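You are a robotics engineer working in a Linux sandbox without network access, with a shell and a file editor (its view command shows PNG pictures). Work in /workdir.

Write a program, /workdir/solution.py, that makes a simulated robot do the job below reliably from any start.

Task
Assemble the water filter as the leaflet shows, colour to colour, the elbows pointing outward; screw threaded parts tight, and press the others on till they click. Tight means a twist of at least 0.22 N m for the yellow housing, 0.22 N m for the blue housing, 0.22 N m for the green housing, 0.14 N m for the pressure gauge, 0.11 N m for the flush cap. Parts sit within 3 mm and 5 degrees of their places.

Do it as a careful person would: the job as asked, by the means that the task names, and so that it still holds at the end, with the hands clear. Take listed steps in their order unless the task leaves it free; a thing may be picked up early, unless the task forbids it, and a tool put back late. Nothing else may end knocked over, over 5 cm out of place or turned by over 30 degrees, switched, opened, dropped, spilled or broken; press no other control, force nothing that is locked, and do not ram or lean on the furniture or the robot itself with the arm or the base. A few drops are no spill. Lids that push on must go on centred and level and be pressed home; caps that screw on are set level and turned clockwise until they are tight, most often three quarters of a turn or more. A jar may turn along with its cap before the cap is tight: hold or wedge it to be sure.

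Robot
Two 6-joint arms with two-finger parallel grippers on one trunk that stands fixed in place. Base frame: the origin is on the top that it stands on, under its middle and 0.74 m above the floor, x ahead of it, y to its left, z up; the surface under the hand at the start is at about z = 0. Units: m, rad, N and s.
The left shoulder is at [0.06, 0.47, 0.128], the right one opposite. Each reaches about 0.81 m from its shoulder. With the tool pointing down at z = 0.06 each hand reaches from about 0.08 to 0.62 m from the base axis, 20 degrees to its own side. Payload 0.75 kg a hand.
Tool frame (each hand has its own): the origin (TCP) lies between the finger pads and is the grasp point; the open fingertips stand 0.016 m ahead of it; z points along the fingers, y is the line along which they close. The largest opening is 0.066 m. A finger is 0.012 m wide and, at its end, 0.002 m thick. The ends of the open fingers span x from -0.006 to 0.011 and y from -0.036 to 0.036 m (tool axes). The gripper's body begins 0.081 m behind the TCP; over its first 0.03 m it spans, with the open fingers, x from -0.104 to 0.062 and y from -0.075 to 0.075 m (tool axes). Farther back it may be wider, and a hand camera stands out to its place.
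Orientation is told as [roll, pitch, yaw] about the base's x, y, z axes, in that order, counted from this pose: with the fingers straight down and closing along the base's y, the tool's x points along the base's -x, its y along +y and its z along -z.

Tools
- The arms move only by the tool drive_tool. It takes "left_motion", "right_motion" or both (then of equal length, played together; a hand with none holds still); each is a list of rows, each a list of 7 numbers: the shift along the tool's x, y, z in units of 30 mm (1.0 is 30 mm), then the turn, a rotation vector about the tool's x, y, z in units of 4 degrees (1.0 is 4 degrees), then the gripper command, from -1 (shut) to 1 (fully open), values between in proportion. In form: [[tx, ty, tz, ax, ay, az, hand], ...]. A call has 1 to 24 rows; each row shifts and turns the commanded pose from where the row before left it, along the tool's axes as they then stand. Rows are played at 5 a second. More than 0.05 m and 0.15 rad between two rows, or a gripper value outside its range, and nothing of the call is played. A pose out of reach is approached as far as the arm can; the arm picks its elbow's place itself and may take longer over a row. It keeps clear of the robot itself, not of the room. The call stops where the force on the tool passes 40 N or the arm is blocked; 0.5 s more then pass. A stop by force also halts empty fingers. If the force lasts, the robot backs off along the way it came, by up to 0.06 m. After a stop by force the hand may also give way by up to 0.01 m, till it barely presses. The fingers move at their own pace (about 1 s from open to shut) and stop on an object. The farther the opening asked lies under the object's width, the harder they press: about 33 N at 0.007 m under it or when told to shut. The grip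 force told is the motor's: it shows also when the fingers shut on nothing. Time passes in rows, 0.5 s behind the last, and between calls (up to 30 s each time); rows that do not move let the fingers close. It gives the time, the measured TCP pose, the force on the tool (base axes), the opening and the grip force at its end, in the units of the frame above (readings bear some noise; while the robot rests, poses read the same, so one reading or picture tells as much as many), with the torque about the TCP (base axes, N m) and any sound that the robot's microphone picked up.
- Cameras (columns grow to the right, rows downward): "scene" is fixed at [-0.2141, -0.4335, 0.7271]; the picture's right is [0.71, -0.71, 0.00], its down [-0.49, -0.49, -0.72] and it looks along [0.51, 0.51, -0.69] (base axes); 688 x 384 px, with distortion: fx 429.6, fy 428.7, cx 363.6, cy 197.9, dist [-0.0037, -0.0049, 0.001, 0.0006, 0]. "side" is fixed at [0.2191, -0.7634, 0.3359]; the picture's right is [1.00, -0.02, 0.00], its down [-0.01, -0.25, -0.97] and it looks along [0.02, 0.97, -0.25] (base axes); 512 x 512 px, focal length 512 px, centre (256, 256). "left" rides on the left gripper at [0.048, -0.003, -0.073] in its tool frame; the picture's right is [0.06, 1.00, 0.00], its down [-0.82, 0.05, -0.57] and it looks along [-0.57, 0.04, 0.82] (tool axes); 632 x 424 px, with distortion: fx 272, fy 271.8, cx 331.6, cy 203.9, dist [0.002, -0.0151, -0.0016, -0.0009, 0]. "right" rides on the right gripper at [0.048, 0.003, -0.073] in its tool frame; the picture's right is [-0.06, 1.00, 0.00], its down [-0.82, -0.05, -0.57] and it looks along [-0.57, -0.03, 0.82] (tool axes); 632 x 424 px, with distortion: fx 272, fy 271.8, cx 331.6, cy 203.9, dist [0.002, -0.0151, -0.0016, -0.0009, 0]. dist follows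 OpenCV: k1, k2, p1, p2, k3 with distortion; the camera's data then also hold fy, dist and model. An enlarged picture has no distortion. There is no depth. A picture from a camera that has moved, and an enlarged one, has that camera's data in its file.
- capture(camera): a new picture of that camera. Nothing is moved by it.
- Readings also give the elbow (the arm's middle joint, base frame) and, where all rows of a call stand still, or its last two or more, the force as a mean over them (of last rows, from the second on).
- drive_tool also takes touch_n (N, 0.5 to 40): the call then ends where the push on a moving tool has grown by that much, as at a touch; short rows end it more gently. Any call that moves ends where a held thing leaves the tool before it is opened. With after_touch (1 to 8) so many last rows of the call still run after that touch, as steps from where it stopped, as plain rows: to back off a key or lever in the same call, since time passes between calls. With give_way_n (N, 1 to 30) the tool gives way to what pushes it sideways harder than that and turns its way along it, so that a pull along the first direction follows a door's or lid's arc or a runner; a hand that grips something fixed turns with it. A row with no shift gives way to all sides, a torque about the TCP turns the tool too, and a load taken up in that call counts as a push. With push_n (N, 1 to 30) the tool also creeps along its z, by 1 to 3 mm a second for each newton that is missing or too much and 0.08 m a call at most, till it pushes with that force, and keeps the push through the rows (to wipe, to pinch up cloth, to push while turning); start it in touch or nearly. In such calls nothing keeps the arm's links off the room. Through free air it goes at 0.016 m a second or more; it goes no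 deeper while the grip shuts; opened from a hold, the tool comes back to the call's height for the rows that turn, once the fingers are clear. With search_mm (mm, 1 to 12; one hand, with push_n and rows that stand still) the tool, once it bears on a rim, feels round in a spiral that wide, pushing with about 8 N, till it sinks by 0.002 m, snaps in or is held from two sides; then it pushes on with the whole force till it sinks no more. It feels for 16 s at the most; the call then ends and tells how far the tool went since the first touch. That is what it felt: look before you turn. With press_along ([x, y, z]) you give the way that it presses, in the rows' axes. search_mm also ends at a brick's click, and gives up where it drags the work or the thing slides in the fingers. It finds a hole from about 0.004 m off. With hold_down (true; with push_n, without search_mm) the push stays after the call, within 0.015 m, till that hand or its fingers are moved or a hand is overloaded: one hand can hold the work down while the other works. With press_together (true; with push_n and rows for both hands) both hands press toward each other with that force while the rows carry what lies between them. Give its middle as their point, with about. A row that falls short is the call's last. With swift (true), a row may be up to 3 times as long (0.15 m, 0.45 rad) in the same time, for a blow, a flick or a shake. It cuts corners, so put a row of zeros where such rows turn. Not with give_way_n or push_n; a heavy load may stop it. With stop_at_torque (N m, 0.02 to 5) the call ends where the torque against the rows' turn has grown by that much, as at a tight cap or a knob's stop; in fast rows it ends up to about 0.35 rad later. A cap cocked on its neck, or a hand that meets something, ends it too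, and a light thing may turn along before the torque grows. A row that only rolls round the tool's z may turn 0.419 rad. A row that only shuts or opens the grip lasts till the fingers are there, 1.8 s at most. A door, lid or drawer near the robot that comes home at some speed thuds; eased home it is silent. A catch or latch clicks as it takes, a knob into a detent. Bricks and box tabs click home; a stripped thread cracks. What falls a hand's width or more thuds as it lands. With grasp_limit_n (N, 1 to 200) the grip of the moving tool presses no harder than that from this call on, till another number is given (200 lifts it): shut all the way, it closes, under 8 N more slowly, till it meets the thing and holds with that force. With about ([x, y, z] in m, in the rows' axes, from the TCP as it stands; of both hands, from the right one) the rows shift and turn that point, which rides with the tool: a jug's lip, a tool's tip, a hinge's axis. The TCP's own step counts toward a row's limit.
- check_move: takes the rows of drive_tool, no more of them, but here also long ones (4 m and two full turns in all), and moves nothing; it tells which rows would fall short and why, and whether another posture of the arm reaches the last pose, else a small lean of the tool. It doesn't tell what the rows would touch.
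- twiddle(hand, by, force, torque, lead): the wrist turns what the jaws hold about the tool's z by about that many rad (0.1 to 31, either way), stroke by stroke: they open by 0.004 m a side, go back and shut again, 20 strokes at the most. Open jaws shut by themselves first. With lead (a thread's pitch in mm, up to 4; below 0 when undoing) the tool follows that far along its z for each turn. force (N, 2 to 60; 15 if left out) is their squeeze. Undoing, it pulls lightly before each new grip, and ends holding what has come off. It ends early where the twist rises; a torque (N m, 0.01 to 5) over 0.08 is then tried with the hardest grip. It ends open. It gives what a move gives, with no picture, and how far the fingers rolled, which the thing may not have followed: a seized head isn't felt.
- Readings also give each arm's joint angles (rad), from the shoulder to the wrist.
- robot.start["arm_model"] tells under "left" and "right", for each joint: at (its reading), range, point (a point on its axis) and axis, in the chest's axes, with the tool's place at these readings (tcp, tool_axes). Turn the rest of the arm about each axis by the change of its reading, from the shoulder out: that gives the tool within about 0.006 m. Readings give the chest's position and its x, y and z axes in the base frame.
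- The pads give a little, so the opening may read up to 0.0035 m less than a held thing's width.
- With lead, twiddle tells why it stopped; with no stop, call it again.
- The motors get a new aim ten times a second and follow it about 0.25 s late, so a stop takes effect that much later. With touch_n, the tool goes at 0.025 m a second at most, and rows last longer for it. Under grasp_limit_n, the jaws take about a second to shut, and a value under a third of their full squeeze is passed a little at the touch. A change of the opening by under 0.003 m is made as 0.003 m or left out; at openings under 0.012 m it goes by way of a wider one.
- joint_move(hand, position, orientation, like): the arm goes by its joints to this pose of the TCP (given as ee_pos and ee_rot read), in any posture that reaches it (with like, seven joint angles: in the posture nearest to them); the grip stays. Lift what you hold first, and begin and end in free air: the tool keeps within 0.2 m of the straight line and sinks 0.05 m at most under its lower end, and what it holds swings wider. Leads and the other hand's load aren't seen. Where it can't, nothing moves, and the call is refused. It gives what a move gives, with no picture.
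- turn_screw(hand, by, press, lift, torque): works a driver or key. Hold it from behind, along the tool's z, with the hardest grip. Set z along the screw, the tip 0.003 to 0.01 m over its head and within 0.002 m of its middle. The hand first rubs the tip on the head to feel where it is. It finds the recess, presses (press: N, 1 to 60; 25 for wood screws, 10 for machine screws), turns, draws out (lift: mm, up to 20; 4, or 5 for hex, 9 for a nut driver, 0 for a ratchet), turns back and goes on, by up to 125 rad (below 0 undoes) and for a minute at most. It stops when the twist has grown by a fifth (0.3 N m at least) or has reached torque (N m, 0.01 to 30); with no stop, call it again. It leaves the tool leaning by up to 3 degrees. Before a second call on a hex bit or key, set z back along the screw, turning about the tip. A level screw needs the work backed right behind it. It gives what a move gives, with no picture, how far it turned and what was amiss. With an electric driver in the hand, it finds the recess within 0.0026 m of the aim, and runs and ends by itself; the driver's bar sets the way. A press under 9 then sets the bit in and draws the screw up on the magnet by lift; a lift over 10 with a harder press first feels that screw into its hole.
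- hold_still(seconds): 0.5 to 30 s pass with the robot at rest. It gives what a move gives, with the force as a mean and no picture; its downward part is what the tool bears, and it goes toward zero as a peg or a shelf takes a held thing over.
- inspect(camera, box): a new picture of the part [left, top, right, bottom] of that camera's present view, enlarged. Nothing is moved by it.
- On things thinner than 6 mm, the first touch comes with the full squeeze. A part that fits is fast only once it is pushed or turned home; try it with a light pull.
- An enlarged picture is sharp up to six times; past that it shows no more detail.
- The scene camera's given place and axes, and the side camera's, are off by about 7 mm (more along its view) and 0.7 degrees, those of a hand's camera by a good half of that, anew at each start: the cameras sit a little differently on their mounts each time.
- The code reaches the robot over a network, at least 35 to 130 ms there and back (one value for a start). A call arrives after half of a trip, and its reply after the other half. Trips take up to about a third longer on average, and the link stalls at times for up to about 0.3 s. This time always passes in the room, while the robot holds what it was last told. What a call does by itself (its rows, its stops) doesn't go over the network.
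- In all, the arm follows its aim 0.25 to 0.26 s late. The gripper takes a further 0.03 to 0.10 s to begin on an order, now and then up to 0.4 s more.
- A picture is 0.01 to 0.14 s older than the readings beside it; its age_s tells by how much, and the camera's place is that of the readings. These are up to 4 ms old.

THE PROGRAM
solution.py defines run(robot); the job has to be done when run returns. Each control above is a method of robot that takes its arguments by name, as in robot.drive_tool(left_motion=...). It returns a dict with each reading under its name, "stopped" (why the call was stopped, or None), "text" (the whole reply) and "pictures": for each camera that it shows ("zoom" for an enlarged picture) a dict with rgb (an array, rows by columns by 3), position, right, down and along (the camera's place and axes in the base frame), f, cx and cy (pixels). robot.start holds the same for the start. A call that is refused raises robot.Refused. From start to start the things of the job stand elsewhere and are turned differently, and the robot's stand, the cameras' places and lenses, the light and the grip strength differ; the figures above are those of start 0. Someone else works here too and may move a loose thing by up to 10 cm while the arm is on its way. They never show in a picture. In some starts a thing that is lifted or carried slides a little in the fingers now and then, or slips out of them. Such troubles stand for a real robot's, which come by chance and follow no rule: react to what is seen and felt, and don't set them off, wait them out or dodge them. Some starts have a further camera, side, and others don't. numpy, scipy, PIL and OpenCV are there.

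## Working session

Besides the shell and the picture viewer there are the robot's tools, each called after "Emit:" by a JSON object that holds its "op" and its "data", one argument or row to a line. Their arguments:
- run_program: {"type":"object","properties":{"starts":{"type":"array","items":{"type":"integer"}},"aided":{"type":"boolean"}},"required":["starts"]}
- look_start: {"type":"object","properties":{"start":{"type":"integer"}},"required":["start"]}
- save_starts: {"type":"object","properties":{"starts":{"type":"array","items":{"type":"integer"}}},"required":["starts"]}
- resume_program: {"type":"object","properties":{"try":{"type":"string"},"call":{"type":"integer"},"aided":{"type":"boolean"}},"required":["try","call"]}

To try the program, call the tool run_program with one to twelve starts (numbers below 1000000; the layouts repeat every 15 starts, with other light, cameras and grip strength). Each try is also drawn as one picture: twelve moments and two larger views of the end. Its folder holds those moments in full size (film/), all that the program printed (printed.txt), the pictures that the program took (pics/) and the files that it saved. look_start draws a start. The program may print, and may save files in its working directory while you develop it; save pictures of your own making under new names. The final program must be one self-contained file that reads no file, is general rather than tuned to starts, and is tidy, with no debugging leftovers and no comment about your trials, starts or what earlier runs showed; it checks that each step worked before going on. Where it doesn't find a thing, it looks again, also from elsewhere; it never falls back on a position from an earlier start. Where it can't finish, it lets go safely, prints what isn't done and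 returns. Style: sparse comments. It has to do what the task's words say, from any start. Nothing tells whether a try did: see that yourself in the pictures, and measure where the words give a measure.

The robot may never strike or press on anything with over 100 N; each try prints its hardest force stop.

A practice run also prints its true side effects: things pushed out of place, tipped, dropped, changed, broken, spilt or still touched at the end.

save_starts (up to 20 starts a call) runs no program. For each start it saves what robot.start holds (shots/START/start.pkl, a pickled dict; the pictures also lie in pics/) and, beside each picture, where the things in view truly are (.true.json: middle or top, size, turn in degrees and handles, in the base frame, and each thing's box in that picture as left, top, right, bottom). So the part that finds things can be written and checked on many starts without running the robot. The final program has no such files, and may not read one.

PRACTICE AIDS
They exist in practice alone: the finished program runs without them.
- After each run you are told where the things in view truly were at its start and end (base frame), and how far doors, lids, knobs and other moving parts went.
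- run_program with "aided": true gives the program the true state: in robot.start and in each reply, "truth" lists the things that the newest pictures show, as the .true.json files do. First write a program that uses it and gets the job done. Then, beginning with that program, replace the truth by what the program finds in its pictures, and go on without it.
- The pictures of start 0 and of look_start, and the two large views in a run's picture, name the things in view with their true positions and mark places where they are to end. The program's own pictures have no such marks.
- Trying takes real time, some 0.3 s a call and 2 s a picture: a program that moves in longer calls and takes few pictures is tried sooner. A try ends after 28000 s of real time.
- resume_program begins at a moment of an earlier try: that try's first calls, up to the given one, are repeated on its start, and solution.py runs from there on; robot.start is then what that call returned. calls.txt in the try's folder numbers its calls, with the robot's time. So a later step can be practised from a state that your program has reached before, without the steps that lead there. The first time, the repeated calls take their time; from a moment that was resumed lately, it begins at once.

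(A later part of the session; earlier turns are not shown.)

View /workdir/pics/m.png

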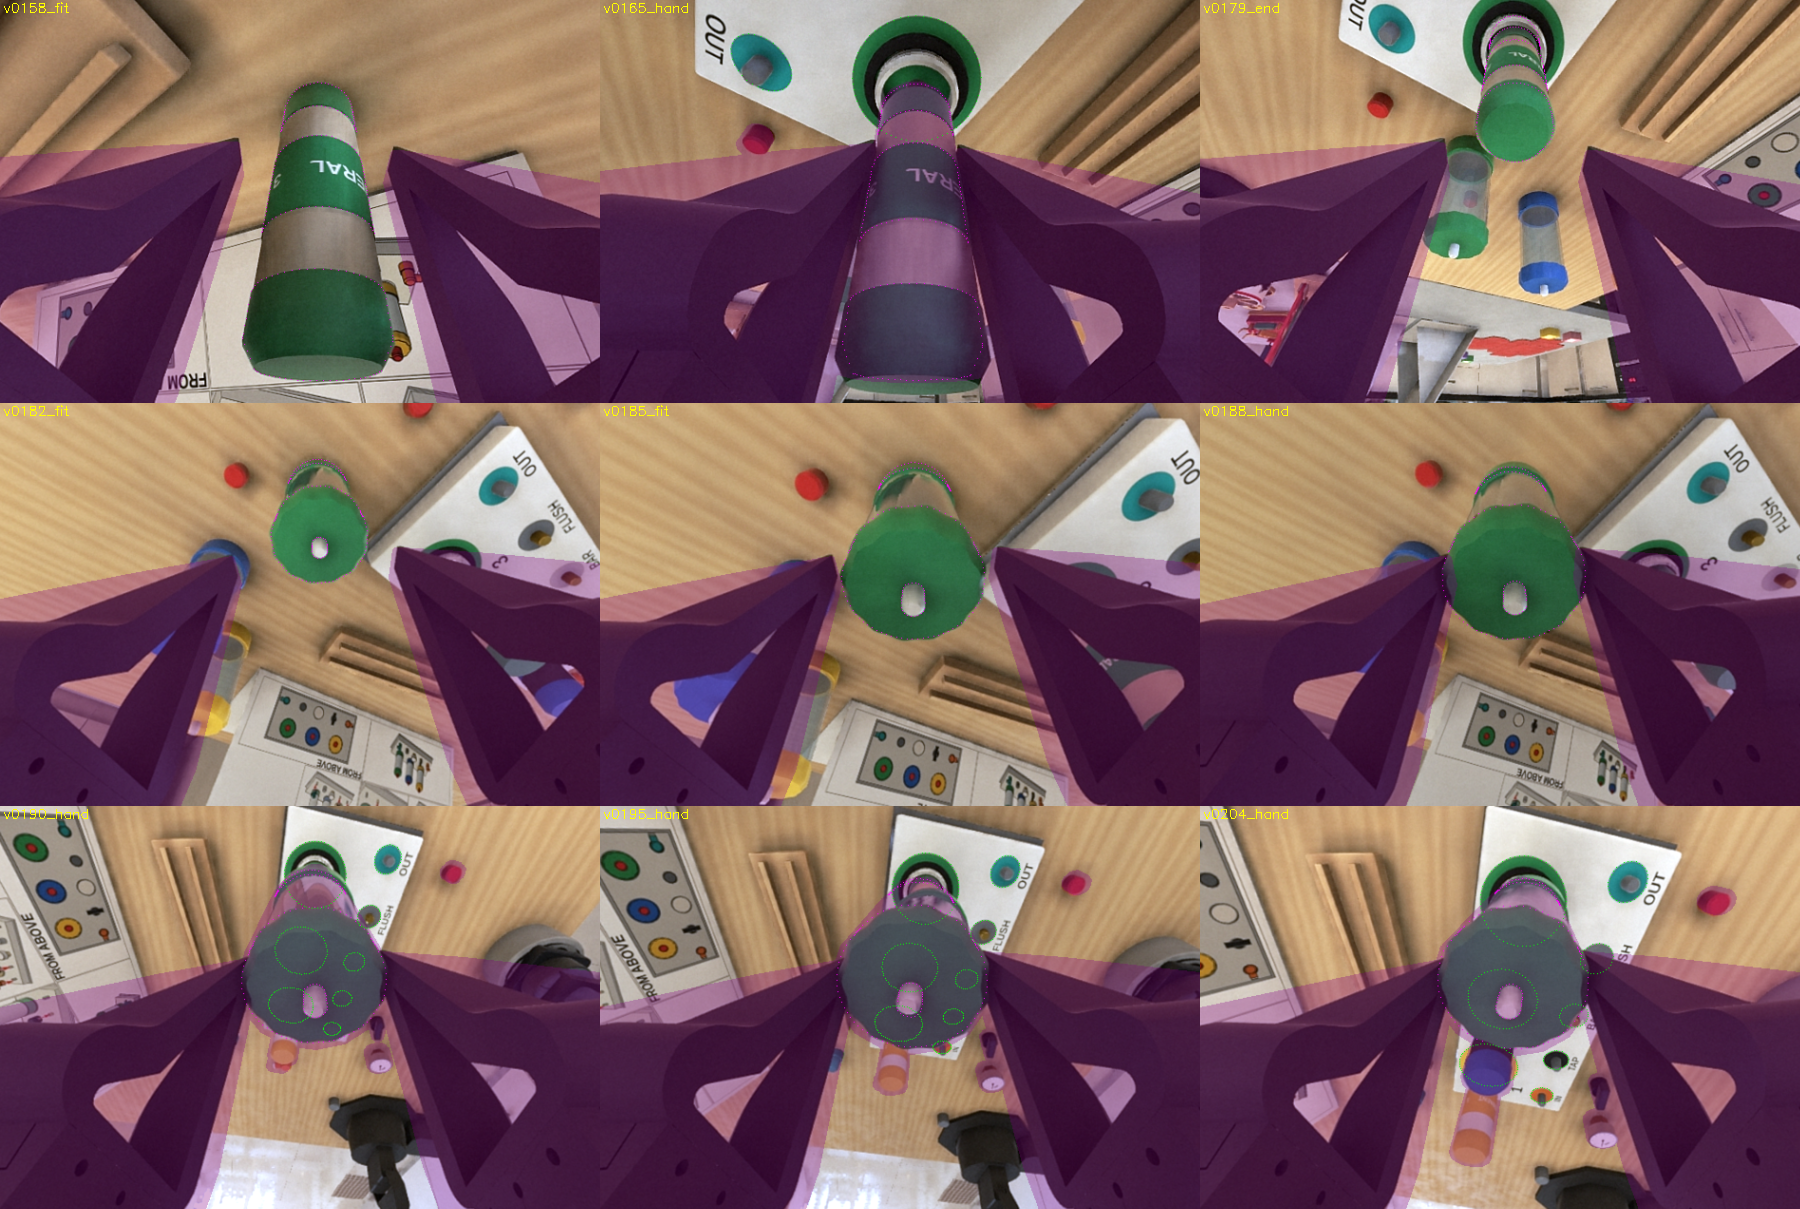

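```bash
cd /workdir; ls; ls src dev runs; wc -l src/* dev/*.py; cat src/10_base.py src/20_arm.py
```

```text
__pycache__
dev
pics
runs
shots
solution.py
src
start0
dev:
base0.py
cal1.py
cal2.py
cal3.py
cal4.py
col1.py
d1.py
d2.py
dims.py
dry.py
ds.py
e1.py
e2.py
e3.py
e4.py
exp.py
harness.py
j1.py
j2.py
k1.py
k2.py
kin0.py
last.sh
lf1.py
lf2.py
lib.py
mk.sh
mont.py
prof.py
src_old1
t1.py
trk.pkl
trk0.py
tv1.py
tv2.py
util.py

runs:
002_start1
003_start1
004_start3
005_start1
005_start3
005_start8
006_start1
007_start1
008_start11
009_start6
010_start6
011_start6
012_start6
013_start6
014_start6
015_start6
016_start6
017_start6
018_start6

src:
10_base.py
20_arm.py
30_vision.py
40_parts.py
50_space.py
60_bench.py
   86 src/10_base.py
  187 src/20_arm.py
  243 src/30_vision.py
  146 src/40_parts.py
   75 src/50_space.py
  103 src/60_bench.py
   43 dev/base0.py
   10 dev/cal1.py
   22 dev/cal2.py
   50 dev/cal3.py
   19 dev/cal4.py
   12 dev/col1.py
   16 dev/d1.py
   13 dev/d2.py
   29 dev/dims.py
   25 dev/dry.py
   24 dev/ds.py
    8 dev/e1.py
   18 dev/e2.py
   25 dev/e3.py
   16 dev/e4.py
   98 dev/exp.py
   54 dev/harness.py
    8 dev/j1.py
   15 dev/j2.py
    9 dev/k1.py
   14 dev/k2.py
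   21 dev/kin0.py
    6 dev/lf1.py
    9 dev/lf2.py
   17 dev/lib.py
   15 dev/mont.py
   16 dev/prof.py
   19 dev/t1.py
   77 dev/trk0.py
   20 dev/tv1.py
   16 dev/tv2.py
   26 dev/util.py
 1610 total
"""Assembles the water filter: seal rings, cartridges, housings, vent caps, gauge and flush cap, tap grip and elbows."""
import cv2
import numpy as np
from scipy.spatial.transform import Rotation

X, Y, Z = np.eye(3)
DOWN = np.diag([-1.0, 1.0, -1.0])
SIDES = {'left': 1, 'right': -1}
MAX_OPEN = 0.066
TIP = 0.016


class Trouble(Exception):
    """A step that did not work."""


def norm(v):
    return float(np.linalg.norm(v))


def unit(v):
    return v / np.maximum(np.linalg.norm(v, axis=-1, keepdims=True), 1e-12)


def turn(vector):
    return cv2.Rodrigues(np.asarray(vector, float))[0]


def unturn(matrix):
    return Rotation.from_matrix(matrix).as_rotvec()


def wrap(angle, period=2 * np.pi):
    return (angle + period / 2) % period - period / 2


def heading(angle):
    angle = np.asarray(angle, float)
    return np.stack([np.cos(angle), np.sin(angle), 0 * angle], -1)


def bearing(v):
    return float(np.arctan2(v[1], v[0]))


def skew(v):
    return np.array([[0, -v[2], v[1]], [v[2], 0, -v[0]], [-v[1], v[0], 0]])


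def circles(radius, heights, count=14):
    return np.concatenate([radius * heading(np.arange(count) * 2 * np.pi / count) + Z * z for z in heights])


class Pose:
    """A rigid frame: position p, axes in the columns of R."""

    def __init__(self, p=(0, 0, 0), R=np.eye(3)):
        self.p, self.R = np.array(p, float), np.array(R, float)

    def __matmul__(self, other):
        return Pose(self(other.p), self.R @ other.R)

    def __call__(self, points):
        return np.asarray(points, float) @ self.R.T + self.p

    @property
    def inv(self):
        return Pose(-self.R.T @ self.p, self.R.T)

    def moved(self, shift):
        return Pose(self.p + shift, self.R)

    def nudged(self, twist):
        return Pose(self.p + twist[:3], turn(twist[3:]) @ self.R)

    def minus(self, other):
        return np.r_[self.p - other.p, unturn(self.R @ other.R.T)]

    def spun(self, centre, vector):
        spin = turn(vector)
        return Pose(centre + spin @ (self.p - centre), spin @ self.R)


def tool_axes(yaw, lean=0.0):
    """Fingers down, the camera's far side toward yaw; lean swings the fingertips that way."""
    return turn(Z * yaw) @ turn(-Y * lean) @ DOWN


class Chain:
    """Kinematics of one arm: base yaw, shoulder, elbow and a three-axis wrist."""
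    USED = [0, 1, 3, 4, 5, 6]

    def __init__(self, model, chest):
        points = np.array(model['point'])[self.USED] + chest
        upper = points[2] - points[1]
        self.shoulder, self.range = points[1], np.array(model['range'])[self.USED]
        self.spin = np.sign(model['axis'][0][2])
        self.upper, self.fore, self.hand = norm(upper), norm(points[4] - points[2]), norm(model['tcp'] + chest - points[4])
        self.bend = np.arctan2(upper @ heading(self.spin * model['at'][0]), upper[2]) - model['at'][1]

    def links(self, q):
        """The tool's pose, each joint's axis and a point on it."""
        base = turn(Z * self.spin * q[0])
        fore = base @ turn(Y * (q[1] + q[2]))
        roll = fore @ turn(Z * self.spin * q[3])
        hand = roll @ turn(Y * q[4]) @ turn(Z * self.spin * q[5])
        elbow = self.shoulder + self.upper * base @ [np.sin(q[1] + self.bend), 0, np.cos(q[1] + self.bend)]
        wrist = elbow + self.fore * fore[:, 2]
        axes = [self.spin * Z, base[:, 1], base[:, 1], self.spin * fore[:, 2], roll[:, 1], self.spin * hand[:, 2]]
        return Pose(wrist + self.hand * hand[:, 2], hand), np.array(axes), np.array([self.shoulder] * 2 + [elbow] + [wrist] * 3)

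    def pose(self, q):
        return self.links(q)[0]

    def jacobian(self, q, point=None):
        tool, axes, points = self.links(q)
        return np.r_[np.cross(axes, (tool.p if point is None else point) - points).T, axes.T]

    def solve(self, goal):
        span = goal.p - self.hand * goal.R[:, 2] - self.shoulder
        fold = np.arccos(np.clip((span @ span - self.upper ** 2 - self.fore ** 2) / (2 * self.upper * self.fore), -1, 1))
        pitch = np.arctan2(norm(span[:2]), span[2]) - np.arctan2(self.fore * np.sin(fold), self.upper + self.fore * np.cos(fold))
        M = (turn(Z * bearing(span)) @ turn(Y * (pitch + fold))).T @ goal.R
        return np.array([self.spin * bearing(span), pitch - self.bend, fold + self.bend, self.spin * np.arctan2(M[1, 2], M[0, 2]),
                         np.arccos(np.clip(M[2, 2], -1, 1)), self.spin * np.arctan2(M[2, 1], -M[2, 0])])

    def slack(self, q):
        """How far the joints are from their stops and from a straight elbow or wrist."""
        return min((q - self.range[:, 0]).min() - 0.1, (self.range[:, 1] - q).min() - 0.1, q[2] - 0.55, q[4] - 0.3)


class Arm:
    """Drives one hand to true poses, allowing for joint offsets, sag and friction."""
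    FRICTION = np.array([2.5, 13, 7, 3, 3.3, 2.8]) * 1e-3
    STIFFNESS = np.array([43, 265, 227, 10, 37, 10.0])

    def __init__(self, robot, side):
        self.robot, self.side, self.sign = robot, side, SIDES[side]
        self.chain = Chain(robot.start['arm_model'][side], np.array(robot.start['chest position']))
        self.offsets = np.zeros(6)
        self.mount = None
        self.fix = np.zeros(6)
        self.width = MAX_OPEN
        self.read(robot.start)
        self.leads = np.array([-self.FRICTION, self.FRICTION])
        self.forget_aim()

    def read(self, reply):
        self.reply = reply
        self.told = Pose(reply[self.side + '_ee_pos'], Rotation.from_euler('xyz', reply[self.side + '_ee_rot']).as_matrix() @ DOWN)
        self.q = self.chain.solve(self.told)
        self.opening = reply[self.side + '_opening']

    def tool_at(self, q):
        return self.chain.pose(q + self.offsets).nudged(self.fix)

    def joints_for(self, goal):
        return self.chain.solve(goal.nudged(-self.fix)) - self.offsets

    @property
    def tool(self):
        return self.tool_at(self.q)

    @property
    def force(self):
        return np.array(self.reply.get(self.side + '_mean force', self.reply[self.side + '_ft_force']))

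    def sag(self, q):
        wrist = self.chain.links(q)[2][5]
        return np.array([0, -0.06 * norm((wrist - self.chain.shoulder)[:2]), 0, 0, 0, 0])

    def row(self, shift=(0, 0, 0), spin=(0, 0, 0)):
        grip = np.clip(2 * self.width / MAX_OPEN - 1, -1, 1)
        return [float(v) for v in (*np.divide(shift, 0.03), *np.degrees(spin) / 4, grip)]

    def command(self, aims, rest=0, **options):
        """Sends the joints' aims as rows; False if the call was stopped."""
        rows, last = [], self.chain.pose(self.aim)
        for aim in aims:
            step = last.inv @ self.chain.pose(aim)
            count = 1 + int(max(norm(step.p) / 0.045, norm(unturn(step.R)) / 0.14))
            for part in np.linspace(self.aim, aim, count + 1)[1:]:
                step, last = last.inv @ self.chain.pose(part), self.chain.pose(part)
                rows.append(self.row(step.p, unturn(step.R)))
            self.aim = aim
        rows += [self.row()] * rest
        for i in range(0, len(rows), 24):
            self.read(self.robot.drive_tool(**{self.side + '_motion': rows[i:i + 24]}, **options))
            if self.reply['stopped']:
                self.forget_aim()
                return False
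        return True

    def forget_aim(self):
        self.aim = self.q + self.sag(self.q) + self.leads.mean(0)

    def follow(self, way, touching=False, rest=0):
        """Runs the joints through the given places, each led by its friction and sag."""
        aims, last, run = [], self.q, np.zeros(6)
        lead = np.clip(self.aim - self.q - self.sag(self.q), *self.leads)
        for q in way:
            step, last = q - last, q
            run = np.where(step * run < 0, step, run + step)
            lead = np.where(np.abs(step) > 3e-4, np.where(step > 0, self.leads[1], self.leads[0]), lead)
            aims.append(q + self.sag(q) + lead)
        if not self.command(aims, rest):
            return False
        if not touching:
            short = last - self.q
            self.leads += short * np.where(np.abs(short) > 0.012, 0.8, np.clip(np.abs(run) / 0.02, 0, 0.4))
            self.leads[(run > 0).astype(int), np.arange(6)] += 0.15 * np.clip(short, -0.004, 0.004) * (np.abs(run) > 0.02)
        return True

    def push(self, q, point, force):
        """Aims the joints beyond their places q by what makes a point of the tool press down."""
        lead = -self.chain.jacobian(q, self.chain.pose(q)(point))[2] / self.STIFFNESS
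        sliding = np.clip(lead / 2e-4, -1, 1) * np.diff(self.leads, axis=0)[0] / 2
        return self.command([q + self.sag(q) + self.leads.mean(0) + sliding + lead * force], rest=2)

    def relax(self):
        self.command([self.q + self.sag(self.q) + self.leads.mean(0)])

    def line(self, goal, pace=0.025, start=None):
        start = start or self.tool
        gap = goal.minus(start)
        count = int(np.ceil(max(1, norm(gap[:3]) / pace, norm(gap[3:]) / 0.1)))
        return [self.joints_for(start.nudged(gap * part)) for part in np.linspace(0, 1, count + 1)[1:]]

    def swing(self, start, end):
        """A way that is straight in the joints."""
        count = 1 + int(np.abs(end - start).max() / 0.11)
        while True:
            way = np.linspace(start, end, count + 1)
            poses = [self.chain.pose(q) for q in way]
            longest = max(max(norm(a.p - b.p) / 0.033, norm(a.R - b.R) / 0.16) for a, b in zip(poses, poses[1:]))
            if longest <= 1:
                return list(way[1:])
            count = int(count * longest) + 1

    def within_reach(self, pose, pivot):
        """Leans a pose about a point until the arm reaches it; None if it never does."""
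        axis = unit(np.cross(pose.p - self.chain.shoulder, Z))
        for angle in np.arange(0, 0.9, 0.06):
            leaning = pose.spun(pivot, axis * angle)
            if self.chain.slack(self.joints_for(leaning)) > 0:
                return leaning
        return None

    def move(self, goal, pace=0.025, **options):
        return self.follow(self.line(goal, pace), **options)

    def settle(self, goal, point=(0, 0, 0), across=0.0007, along=0.002, tries=8):
        """Steps until a point of the tool is where the goal pose has it."""
        for _ in range(tries):
            tool = self.tool
            error = np.r_[goal(point) - tool(point), unturn(goal.R @ tool.R.T)]
            if norm(error[:2]) < across and abs(error[2]) < along and norm(error[3:]) < 0.025:
                return True
            weights = np.array([1 / across, 1 / across, 1 / along, 50, 50, 50])
            J = self.chain.jacobian(self.q + self.offsets, tool(point)) * weights[:, None]
            free = np.ones(6, bool)
            for _ in range(3):
                step = np.zeros(6)
                A = J[:, free]
                step[free] = np.linalg.solve(A.T @ A + 3e3 * np.eye(free.sum()), A.T @ (error * weights))
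                free = np.abs(step) > np.array([0.6, 1.5, 1.2, 2.5, 2.5, 4]) * 1e-3
            self.follow([self.q + step * free])
        return False

    def jaws(self, width, limit=200, wait=1):
        self.width = width
        self.read(self.robot.drive_tool(**{self.side + '_motion': [self.row()] * wait}, grasp_limit_n=limit))
        return self.opening
```

```bash
cd /workdir; cat src/30_vision.py src/40_parts.py
```

```text
# Colours relative to the manifold's white.
COLOURS = {'yellow': [(0.97, 0.80, 0.26), (0.80, 0.58, 0.15)], 'orange': [(0.92, 0.46, 0.19), (0.75, 0.31, 0.11)],
           'red': [(0.85, 0.17, 0.16), (0.55, 0.09, 0.07)], 'green': [(0.22, 0.60, 0.35), (0.18, 0.42, 0.19)],
           'teal': [(0.17, 0.62, 0.62), (0.18, 0.45, 0.40)], 'blue': [(0.20, 0.40, 0.73), (0.20, 0.30, 0.46)],
           'wood': [(0.91, 0.72, 0.47), (0.62, 0.45, 0.28)], 'plain': [(1, 1, 1), (0.8, 0.74, 0.68)]}
HUES = unit(np.array([c for pair in COLOURS.values() for c in pair], np.float32))


def ramp(value, low, high):
    return np.clip((value - low) / (high - low), 0, 1)


def classify(rgb):
    """How much each colour of an array belongs to each named class."""
    near = unit(rgb + np.float32(0.004)) @ HUES.T
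    weight = np.exp((near - near.max(-1, keepdims=True)) * 260)
    share = (weight[..., ::2] + weight[..., 1::2]) / weight.sum(-1, keepdims=True)
    level = rgb.max(-1)
    vivid = ramp(level - rgb.min(-1), 0.07, 0.13)
    black = (1 - ramp(level, 0.24, 0.34)) * (1 - vivid)
    out = {name: share[..., i] * (1 - black) for i, name in enumerate(COLOURS)}
    out.update(black=black, white=out['plain'] * ramp(level, 0.56, 0.70), grey=out['plain'] * (1 - ramp(level, 0.60, 0.74)))
    return out


class View:
    """An undistorted, white-balanced picture and the pose of its camera."""

    def __init__(self, picture, white=None):
        self.size = np.array(picture['rgb'].shape[1::-1])
        self.focal = np.array([picture['f'], picture.get('fy', picture['f'])])
        self.centre = np.array([picture['cx'], picture['cy']]) - 0.5
        image = picture['rgb'].astype(np.float32)
        if 'dist' in picture:
            K = np.array([[self.focal[0], 0, self.centre[0]], [0, self.focal[1], self.centre[1]], [0, 0, 1]])
            maps = cv2.initUndistortRectifyMap(K, np.array(picture['dist'], float), None, K, tuple(self.size), cv2.CV_32FC1)
            image = np.maximum(cv2.remap(image, *maps, cv2.INTER_CUBIC, borderMode=cv2.BORDER_REPLICATE), 0)
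        self.raw = image
        self.balance(self.guess_white() if white is None else white)
        axes = np.array([picture[k] for k in ('right', 'down', 'along')]).T
        self.pose = Pose(picture['position'], Rotation.from_matrix(axes).as_matrix())
        self.hidden = np.zeros(image.shape[:2], np.float32)

    def guess_white(self):
        pixels = self.raw[::3, ::3].reshape(-1, 3)
        return np.median(pixels[pixels.min(1) >= np.percentile(pixels.min(1), 98)], 0)

    def balance(self, white):
        self.white = np.array(white, np.float32)
        self.image = self.raw / self.white
        self._classes = None

    @property
    def classes(self):
        if self._classes is None:
            self._classes = classify(cv2.GaussianBlur(self.image, (0, 0), 0.7))
        return self._classes

    def project(self, points):
        local = (points - self.pose.p) @ self.pose.R
        return self.centre + self.focal * local[..., :2] / np.maximum(local[..., 2:], 0.004)

    def on_level(self, pixels, height):
        flat = (np.asarray(pixels, float) - self.centre) / self.focal
        rays = np.concatenate([flat, np.ones(flat.shape[:-1] + (1,))], -1) @ self.pose.R.T
        return self.pose.p + rays * (height - self.pose.p[2]) / np.minimum(rays[..., 2:], -0.02)

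    def sample(self, layer, pixels, outside=0.0):
        grid = pixels.reshape(len(pixels), -1, 2).astype(np.float32)
        found = cv2.remap(layer, grid[..., 0], grid[..., 1], cv2.INTER_LINEAR, borderValue=(outside,) * 3)
        return found.reshape(pixels.shape[:-1] + layer.shape[2:])

    def free(self, pixels):
        return self.sample(self.hidden, pixels, 1.0) < 0.5

    def hide(self, points, margin=2):
        hull = cv2.convexHull(np.clip(self.project(points), -9000, 9000).astype(np.int32))
        cv2.fillConvexPoly(self.hidden, hull, 1.0)
        if margin:
            cv2.polylines(self.hidden, [hull], True, 1.0, 2 * margin)


class Outline:
    """Points on edges of a body, with each edge's direction, its outer side and the colours on both sides."""

    def __init__(self):
        self.points, self.along, self.outward, self.inner, self.outer = [], [], [], [], []

    def add(self, points, along, outward, inner, outer=None, keep=None):
        keep = np.ones(len(points), bool) if keep is None else keep
        for store, value in ((self.points, points), (self.along, along), (self.outward, outward)):
            store.extend(np.broadcast_to(value, points.shape)[keep])
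        self.inner += [inner] * int(keep.sum())
        self.outer += [outer] * int(keep.sum())
        return self

    def circle(self, centre, radius, inner, outer=None, count=48):
        out = heading(np.arange(count) * 2 * np.pi / count)
        return self.add(np.asarray(centre) + radius * out, np.cross(Z, out), out, inner, outer)


def find_edges(view, outline, pose, reach):
    """Searches across the predicted edges; gives body points, found pixels, normals and the number looked for."""
    if not outline.points:
        return np.zeros((0, 3)), np.zeros((0, 2)), np.zeros((0, 2)), 0
    points = np.array(outline.points)
    pixels = view.project(pose(points))
    along = unit(view.project(pose(points + 1e-4 * np.array(outline.along))) - pixels)
    normals = along[:, ::-1] * [1, -1]
    out = view.project(pose(points + 1e-4 * np.array(outline.outward))) - pixels
    normals *= np.where((out * normals).sum(1) < 0, -1, 1)[:, None]
    steps = np.arange(-reach - 3, reach + 3.1, 0.5)
    track = pixels[:, None] + steps[:, None] * normals[:, None]
    profile, free = view.sample(view.image, track), view.free(track)
    before, after = (profile[:, :-12] + profile[:, 2:-10]) / 2, (profile[:, 12:] + profile[:, 10:-2]) / 2
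    inner, outer = classify(before), classify(after)
    match = np.zeros(before.shape[:2])
    for i, (a, b) in enumerate(zip(outline.inner, outline.outer)):
        match[i] = inner[a][i] * (outer[b][i] if b else 1 - outer[a][i])
    change = after - before
    contrast = np.linalg.norm(change, axis=2)
    slope = ((profile[:, 8:-4] - profile[:, 4:-8]) * unit(change)).sum(2)
    valid = free[:, :-12] & free[:, 12:] & (match > 0.35) & (contrast > 0.09) & (slope > 0.3 * contrast)
    score = valid * match * np.sqrt(np.maximum(slope, 0)) * (1 - 0.4 * np.abs(steps[6:-6]) / (reach + 1))
    best, rows = score.argmax(1), np.arange(len(points))
    window = best[:, None] + np.arange(1, 12)
    rise = np.maximum((np.diff(profile[rows[:, None], window], axis=1) * change[rows, best][:, None]).sum(2), 0) ** 2 + 1e-12
    offset = (rise * (steps[window[:, 1:]] - 0.25)).sum(1) / rise.sum(1)
    found = score[rows, best] > 0
    visible = free[:, len(steps) // 2 - 5] & free[:, len(steps) // 2 + 5]
    return points[found], (pixels + offset[:, None] * normals)[found], normals[found], int(visible.sum())


class Fit:
    """A body's pose found from its edges. Twists are about the pivot, spread is the guess's uncertainty."""

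    def __init__(self, view, shape, guess, spread, reaches=(8, 4, 2), pivot=None, axes=np.eye(3), start=None):
        pivot = guess.p if pivot is None else pivot
        to_body = guess.inv @ Pose(pivot)
        prior = np.kron(np.eye(2), axes.T) / np.array(spread)[:, None]
        frame, home = (start or guess) @ to_body, Pose(pivot)
        self.count, self.share, self.information = 0, 0.0, np.zeros((6, 6))
        for reach in reaches:
            pose = frame @ to_body.inv
            points, pixels, normals, wanted = find_edges(view, shape(pose.inv(view.pose.p)), pose, reach)
            if len(points) < 6:
                self.count, self.share = 0, 0.0
                break
            for scale in np.geomspace(reach / 2, max(0.35, reach / 8), 5):
                world = (frame @ to_body.inv)(points)
                miss = ((pixels - view.project(world)) * normals).sum(1)
                local = (world - view.pose.p) @ view.pose.R
                gain = normals * view.focal / local[:, 2:]
                pull = np.c_[gain, -(gain * local[:, :2]).sum(1) / local[:, 2]] @ view.pose.R.T
                J = np.c_[pull, np.cross(world - frame.p, pull)]
                weight = 1 / (1 + (miss / scale) ** 2) ** 1.5 / max(scale, 0.6) ** 2
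                self.information = J.T @ (J * weight[:, None])
                step = np.linalg.solve(self.information + prior.T @ prior, J.T @ (weight * miss) - prior.T @ prior @ frame.minus(home))
                frame = frame.nudged(step)
            self.inliers = points[np.abs(miss - J @ step) < 0.9]
            self.count = len(self.inliers)
            self.share = self.count / max(wanted, len(points), 1)
        self.pose = frame @ to_body.inv


DECK = 0.036
NECKS = {'yellow': (0, 0.092), 'blue': (0, 0), 'green': (0, -0.092)}
PORTS = {'orange': (-0.072, 0.124), 'black': (-0.072, 0.062), 'white': (-0.072, 0), 'grey': (-0.072, -0.062), 'teal': (-0.072, -0.124)}
DISCS = Outline()
for _colour, _place in NECKS.items():
    DISCS.circle((*_place, DECK), 0.0339, _colour, 'white', 64)
for _colour, _place in PORTS.items():
    DISCS.circle((*_place, DECK), 0.0139, _colour, 'white', 32)


def blobs(layer, least):
    mask = cv2.morphologyEx((layer > 0.5).astype(np.uint8), cv2.MORPH_CLOSE, np.ones((5, 5), np.uint8))
    hulls = [cv2.convexHull(c) for c in cv2.findContours(mask, cv2.RETR_EXTERNAL, cv2.CHAIN_APPROX_SIMPLE)[0]]
    moments = [m for m in map(cv2.moments, hulls) if m['m00'] >= least]
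    return [(m['m10'] / m['m00'], m['m01'] / m['m00']) for m in moments]


def balance_on_deck(view, manifold):
    spots = np.array([(x, y, DECK) for x in (-0.048, -0.040, 0.030) for y in np.linspace(-0.14, 0.14, 29)])
    pixels = view.project(manifold(spots))
    seen = view.sample(view.raw, pixels)[view.free(pixels)]
    seen = seen[np.abs(unit(seen / view.white) - 3 ** -0.5).max(1) < 0.08]
    if len(seen) >= 12:
        view.balance(np.median(seen[seen.sum(1) >= 0.8 * np.percentile(seen.sum(1), 80)], 0))


def search_manifold(view):
    """Finds the manifold anywhere in a picture from its blue and green discs."""
    spots = {c: [view.on_level(p, DECK) for p in blobs(view.classes[c], 60)] for c in ('blue', 'green')}
    best = None
    for blue in spots['blue']:
        for green in spots['green']:
            if abs(norm(blue - green) - 0.092) < 0.025:
                guess = Pose(blue * [1, 1, 0], turn(Z * (bearing(blue - green) - np.pi / 2)))
                fit = Fit(view, lambda eye: DISCS, guess, [0.01] * 3 + [0.05] * 3, (14, 10, 7, 4, 2), guess((0, 0, DECK)))
                if fit.count > 70 and fit.share > 0.3 and (best is None or fit.count > best.count):
                    best = fit
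    return best and best.pose


class Calibration:
    """Finds the manifold's place, the joints' offsets and the cameras' mounts from views of the manifold."""
    ARM_SPREAD = np.array([0.03, 0.015, 0.015, 0.05, 0.04, 0.05] + [0.0045] * 3 + [0.008] * 3)

    def __init__(self, arms):
        self.arms, self.manifold, self.views = list(arms), None, []
        self.mounts = [arm.mount for arm in self.arms]
        self.values = np.zeros((len(self.arms), 12))

    def add(self, arm, camera, information):
        """camera: its pose in the manifold's frame."""
        noise = np.linalg.inv(information + np.eye(6)) + np.diag([0.0005] * 3 + [0.0015] * 3) ** 2
        self.views.append((self.arms.index(arm), arm.q.copy(), camera, np.linalg.cholesky(np.linalg.inv(noise)).T))
        for _ in range(3):
            self.improve()

    def improve(self):
        size = 4 + self.values.size
        weights = np.r_[1, 1, 1 / 0.003, 1, np.tile(1 / self.ARM_SPREAD, len(self.arms))]
        rows, misses = [np.diag(weights)], [-weights * np.r_[0, 0, self.manifold.p[2], 0, self.values.ravel()]]
        for index, q, seen, root in self.views:
            arm = self.arms[index]
            tool, seen = arm.chain.pose(q + arm.offsets), self.manifold @ seen
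            camera = tool @ arm.mount
            J = np.zeros((6, size))
            J[:3, :3], J[:, 3] = -np.eye(3), -np.r_[np.cross(Z, seen.p - self.manifold.p), Z]
            J[:, 4 + 12 * index:16 + 12 * index] = np.c_[arm.chain.jacobian(q + arm.offsets, camera.p), np.kron(np.eye(2), tool.R)]
            miss = root @ seen.minus(camera)
            trust = 1 / np.sqrt(1 + miss @ miss / 100)
            rows.append(trust * root @ J)
            misses.append(trust * miss)
        step = np.linalg.lstsq(np.concatenate(rows), np.concatenate(misses), rcond=None)[0]
        self.manifold = self.manifold.nudged(np.r_[step[:3], 0, 0, step[3]])
        self.values += step[4:].reshape(self.values.shape)
        for arm, mount, values in zip(self.arms, self.mounts, self.values):
            arm.offsets, arm.mount = values[:6].copy(), mount.nudged(values[6:])


class Lathe:
    """A turned piece: (radius, height) corners in mm from foot to top, each with the colour of the face after it."""

    def __init__(self, corners, pose=Pose()):
        self.corners = np.array([c[:2] for c in corners]) / 1000
        self.colours, self.pose = [c[2] for c in corners], pose
        self.faces = unit(np.diff(self.corners, axis=0))
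        self.normals = self.faces[:, ::-1] * [1, -1]

    def contains(self, points):
        local = self.pose.inv(points)
        radius, inside = np.hypot(local[..., 0], local[..., 1]), np.zeros(points.shape[:-1], bool)
        for (r0, z0), (r1, z1), colour in zip(self.corners, self.corners[1:], self.colours):
            if z1 > z0 and colour != 'clear':
                inside |= (local[..., 2] > z0) & (local[..., 2] <= z1) & (radius < r0 + (r1 - r0) * (local[..., 2] - z0) / (z1 - z0) - 3e-4)
        return inside & (local[..., 2] > self.corners[0, 1] + 3e-4) & (local[..., 2] < self.corners[-1, 1] - 3e-4)

    def edges(self, eye):
        eye, R = self.pose.inv(eye), self.pose.R.T
        usable = [c not in (None, 'clear') for c in self.colours]
        for i, (r, z) in enumerate(self.corners[1:-1]):
            count = int(np.clip(r * 4000, 20, 72))
            out = heading(np.arange(count) * 2 * np.pi / count)
            points = r * out + Z * z
            normals = [n[0] * out + n[1] * Z for n in self.normals[i:i + 2]]
            seen = [((eye - points) * n).sum(1) > 0 for n in normals]
            convex = self.faces[i + 1] @ self.normals[i] < -0.1
            for k in (0, 1):
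                if usable[i + k]:
                    face = self.faces[i + k] * (1 - 2 * k)
                    other = self.colours[i + 1 - k]
                    rim = seen[k] & (~seen[1 - k] & convex | seen[1 - k] & (other != self.colours[i + k]) & (k == 0 or not usable[i]))
                    yield self.pose(points[rim]), np.cross(Z, out[rim]) @ R, (face[0] * out[rim] + face[1] * Z) @ R, self.colours[i + k]
        for i, (nr, nz) in enumerate(self.normals):
            (r, z), length = self.corners[i], norm(self.corners[i + 1] - self.corners[i])
            cosine = (nr * r + nz * (z - eye[2])) / (nr * np.hypot(*eye[:2]) + 1e-12)
            if usable[i] and abs(cosine) < 1 and length > 0.0035:
                for out in heading(bearing(eye) + np.arccos(cosine) * np.array([1, -1])):
                    face = self.faces[i, 0] * out + self.faces[i, 1] * Z
                    points = r * out + Z * z + np.arange(0.001, length - 0.0005, 0.0015)[:, None] * face
                    yield self.pose(points), np.tile(face @ R, (len(points), 1)), np.tile((nr * out + nz * Z) @ R, (len(points), 1)), self.colours[i]


class Washer:
    def __init__(self, inner, outer, thickness, colour):
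        self.radii, self.thickness, self.colour = (inner, outer), thickness, colour

    def contains(self, points):
        return np.zeros(points.shape[:-1], bool)

    def edges(self, eye):
        out = heading(np.arange(72) * np.pi / 36)
        core, along = np.mean(self.radii) * out + Z * 0.002, np.cross(Z, out)
        for side in (1, -1):
            outward = side * unit(np.cross(along, eye - core))
            wide = np.sign((outward * out).sum(1))[:, None] * out * np.diff(self.radii)
            yield core + (wide + np.sign(outward[:, 2:]) * Z * self.thickness) / 2, along, outward, self.colour


class Block:
    """A box with rounded edges."""

    def __init__(self, centre, half, rounding, colour):
        self.centre, self.half, self.rounding, self.colour = np.array(centre), np.array(half), rounding, colour

    def contains(self, points):
        return np.linalg.norm(np.maximum(np.abs(points - self.centre) - self.half + self.rounding, 0), axis=-1) < self.rounding - 3e-4

    def edges(self, eye):
        core, axes = self.half - self.rounding, np.eye(3)
        for i in range(3):
            for a, b in ((a * axes[i - 1], b * axes[i - 2]) for a in (1, -1) for b in (1, -1)):
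                corner = self.centre + (a + b) * core
                outward = unit(np.cross(axes[i], eye - corner))
                outward *= np.sign(outward @ (a + b))
                if min(outward @ a, outward @ b) > 0:
                    points = corner + self.rounding * outward + np.arange(-core[i], core[i], 0.0012)[:, None] * axes[i]
                    yield points, np.tile(axes[i], (len(points), 1)), np.tile(outward, (len(points), 1)), self.colour


class Shape:
    """A part's looks and how it is held. Its origin is the middle of its foot; a spout or blade lies along x."""

    def __init__(self, pieces, colour, radius, height, hold, top, width=None, boxes=None, period=0):
        self.pieces, self.colour, self.radius, self.height, self.hold, self.top = pieces, colour, radius, height, hold, top
        self.width, self.period = width or 2 * radius, period
        self.boxes = boxes or [((0, 0, 0), (0, 0, height), radius)]
        self.skin = np.concatenate([circles(swell, np.linspace(low[2], high[2], 2 + int((high[2] - low[2]) / 0.025))) + (x, 0, 0)
                                    for low, high, swell in self.boxes for x in {low[0], high[0]}])

    def __call__(self, eye):
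        outline = Outline()
        for piece in self.pieces:
            for points, along, outward, colour in piece.edges(eye):
                if len(points):
                    ray = points[:, None] + np.r_[1:12, 12:110:4][:, None] / 1000 * unit(eye - points)[:, None]
                    covered = np.any([other.contains(ray).any(1) for other in self.pieces], axis=0)
                    outline.add(points, along, outward, colour, keep=~covered)
        return outline


def cartridge(c):
    band = {'yellow': 'white', 'blue': 'black', 'green': None}[c]
    body = Lathe([(0, 0, c), (15.9, 0, c), (15.9, 20.5, band), (15.9, 39.7, c), (15.9, 69.8, band), (15.9, 86, c), (15.9, 95, c), (12.8, 100, c), (0, 100, c)])
    return Shape([body], c, 0.016, 0.1, 0.042, (0.015, 0.099))


def housing(c):
    body = Lathe([(0, 0, c), (27, 0, c), (27, 22, 'clear'), (26.5, 100, c), (26.5, 113, c), (23.5, 116, c), (0, 116, c)])
    nipple = Lathe([(0, 116, None), (4, 116, 'white'), (4, 125, 'white'), (3, 126, 'white'), (0, 126, None)])
    return Shape([body, nipple], c, 0.027, 0.126, 0.107, (0.025, 0.115),
                 boxes=[((0, 0, 0), (0, 0, 0.116), 0.027), ((0, 0, 0.116), (0, 0, 0.126), 0.004)])


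def elbow(c):
    spout = Lathe([(0, 9, c), (7.3, 9, c), (7.3, 21, None), (6.5, 21, 'white'), (6.5, 24, 'white'), (0, 24, None)],
                  Pose(Z * 0.027, turn(Y * np.pi / 2)))
    body = Lathe([(0, 0, c), (12, 0, c), (12, 16, c), (10.5, 16, c), (10.5, 34.5, c), (8, 37, c), (0, 37, c)])
    return Shape([body, spout], c, 0.012, 0.037, 0.025, (0.009, 0.036), 0.021,
                 [((0, 0, 0), (0, 0, 0.037), 0.012), ((0.017, 0, 0.02), (0.017, 0, 0.034), 0.008)], 2 * np.pi)


def knob(c, radius, height, bevel, hold):
    corners = [(0, 0), (radius, 0), (radius, height - bevel), (radius - bevel, height), (0, height)]
    return Shape([Lathe([(*corner, c) for corner in corners])], c, radius / 1000, height / 1000, hold, (radius / 1000 - 0.001, height / 1000 - 0.001))


SHAPES = {'seal ring': Shape([Washer(0.0221, 0.0274, 0.0031, 'black')], 'black', 0.0275, 0.004, 0.0045, (0.0255, 0.002), 0.004),
          'vent cap': knob('red', 8.8, 17, 2, 0.01), 'flush cap': knob('grey', 12, 20, 2, 0.012),
          'pressure gauge': Shape([Lathe([(0, 0, None), (12, 0, None), (12, 15, None), (20, 15, None), (20, 32, None), (18, 32, 'white'), (0, 32, None)])],
                                  'white', 0.02, 0.032, 0.024, (0.017, 0.032)),
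          'tap grip': Shape([Lathe([(0, 0, 'black'), (12, 0, 'black'), (12, 17, 'black'), (0, 17, None)]),
                             Block((0, 0, 0.0235), (0.02, 0.005, 0.0065), 0.002, 'black')], 'black', 0.012, 0.03, 0.0255, (0.008, 0.022), 0.01,
                            [((0, 0, 0), (0, 0, 0.017), 0.012), ((-0.015, 0, 0.017), (0.015, 0, 0.03), 0.006)], np.pi),
          'orange elbow': elbow('orange'), 'teal elbow': elbow('teal')}
for _colour in NECKS:
    SHAPES[_colour + ' cartridge'], SHAPES[_colour + ' housing'] = cartridge(_colour), housing(_colour)


def finger_points(opening):
    """Corners of both fingers in the tool's frame."""
    sections = [(0.0065, 0, 0.003, TIP + 0.0005), (0.018, 0.002, 0.017, -0.014), (0.03, 0.004, 0.026, -0.046), (0.025, 0.004, 0.028, -0.075)]
    one = np.array([(s * half, opening / 2 + y, z) for half, *ys, z in sections for y in ys for s in (1, -1)])
    return one, one * [1, -1, 1]
```

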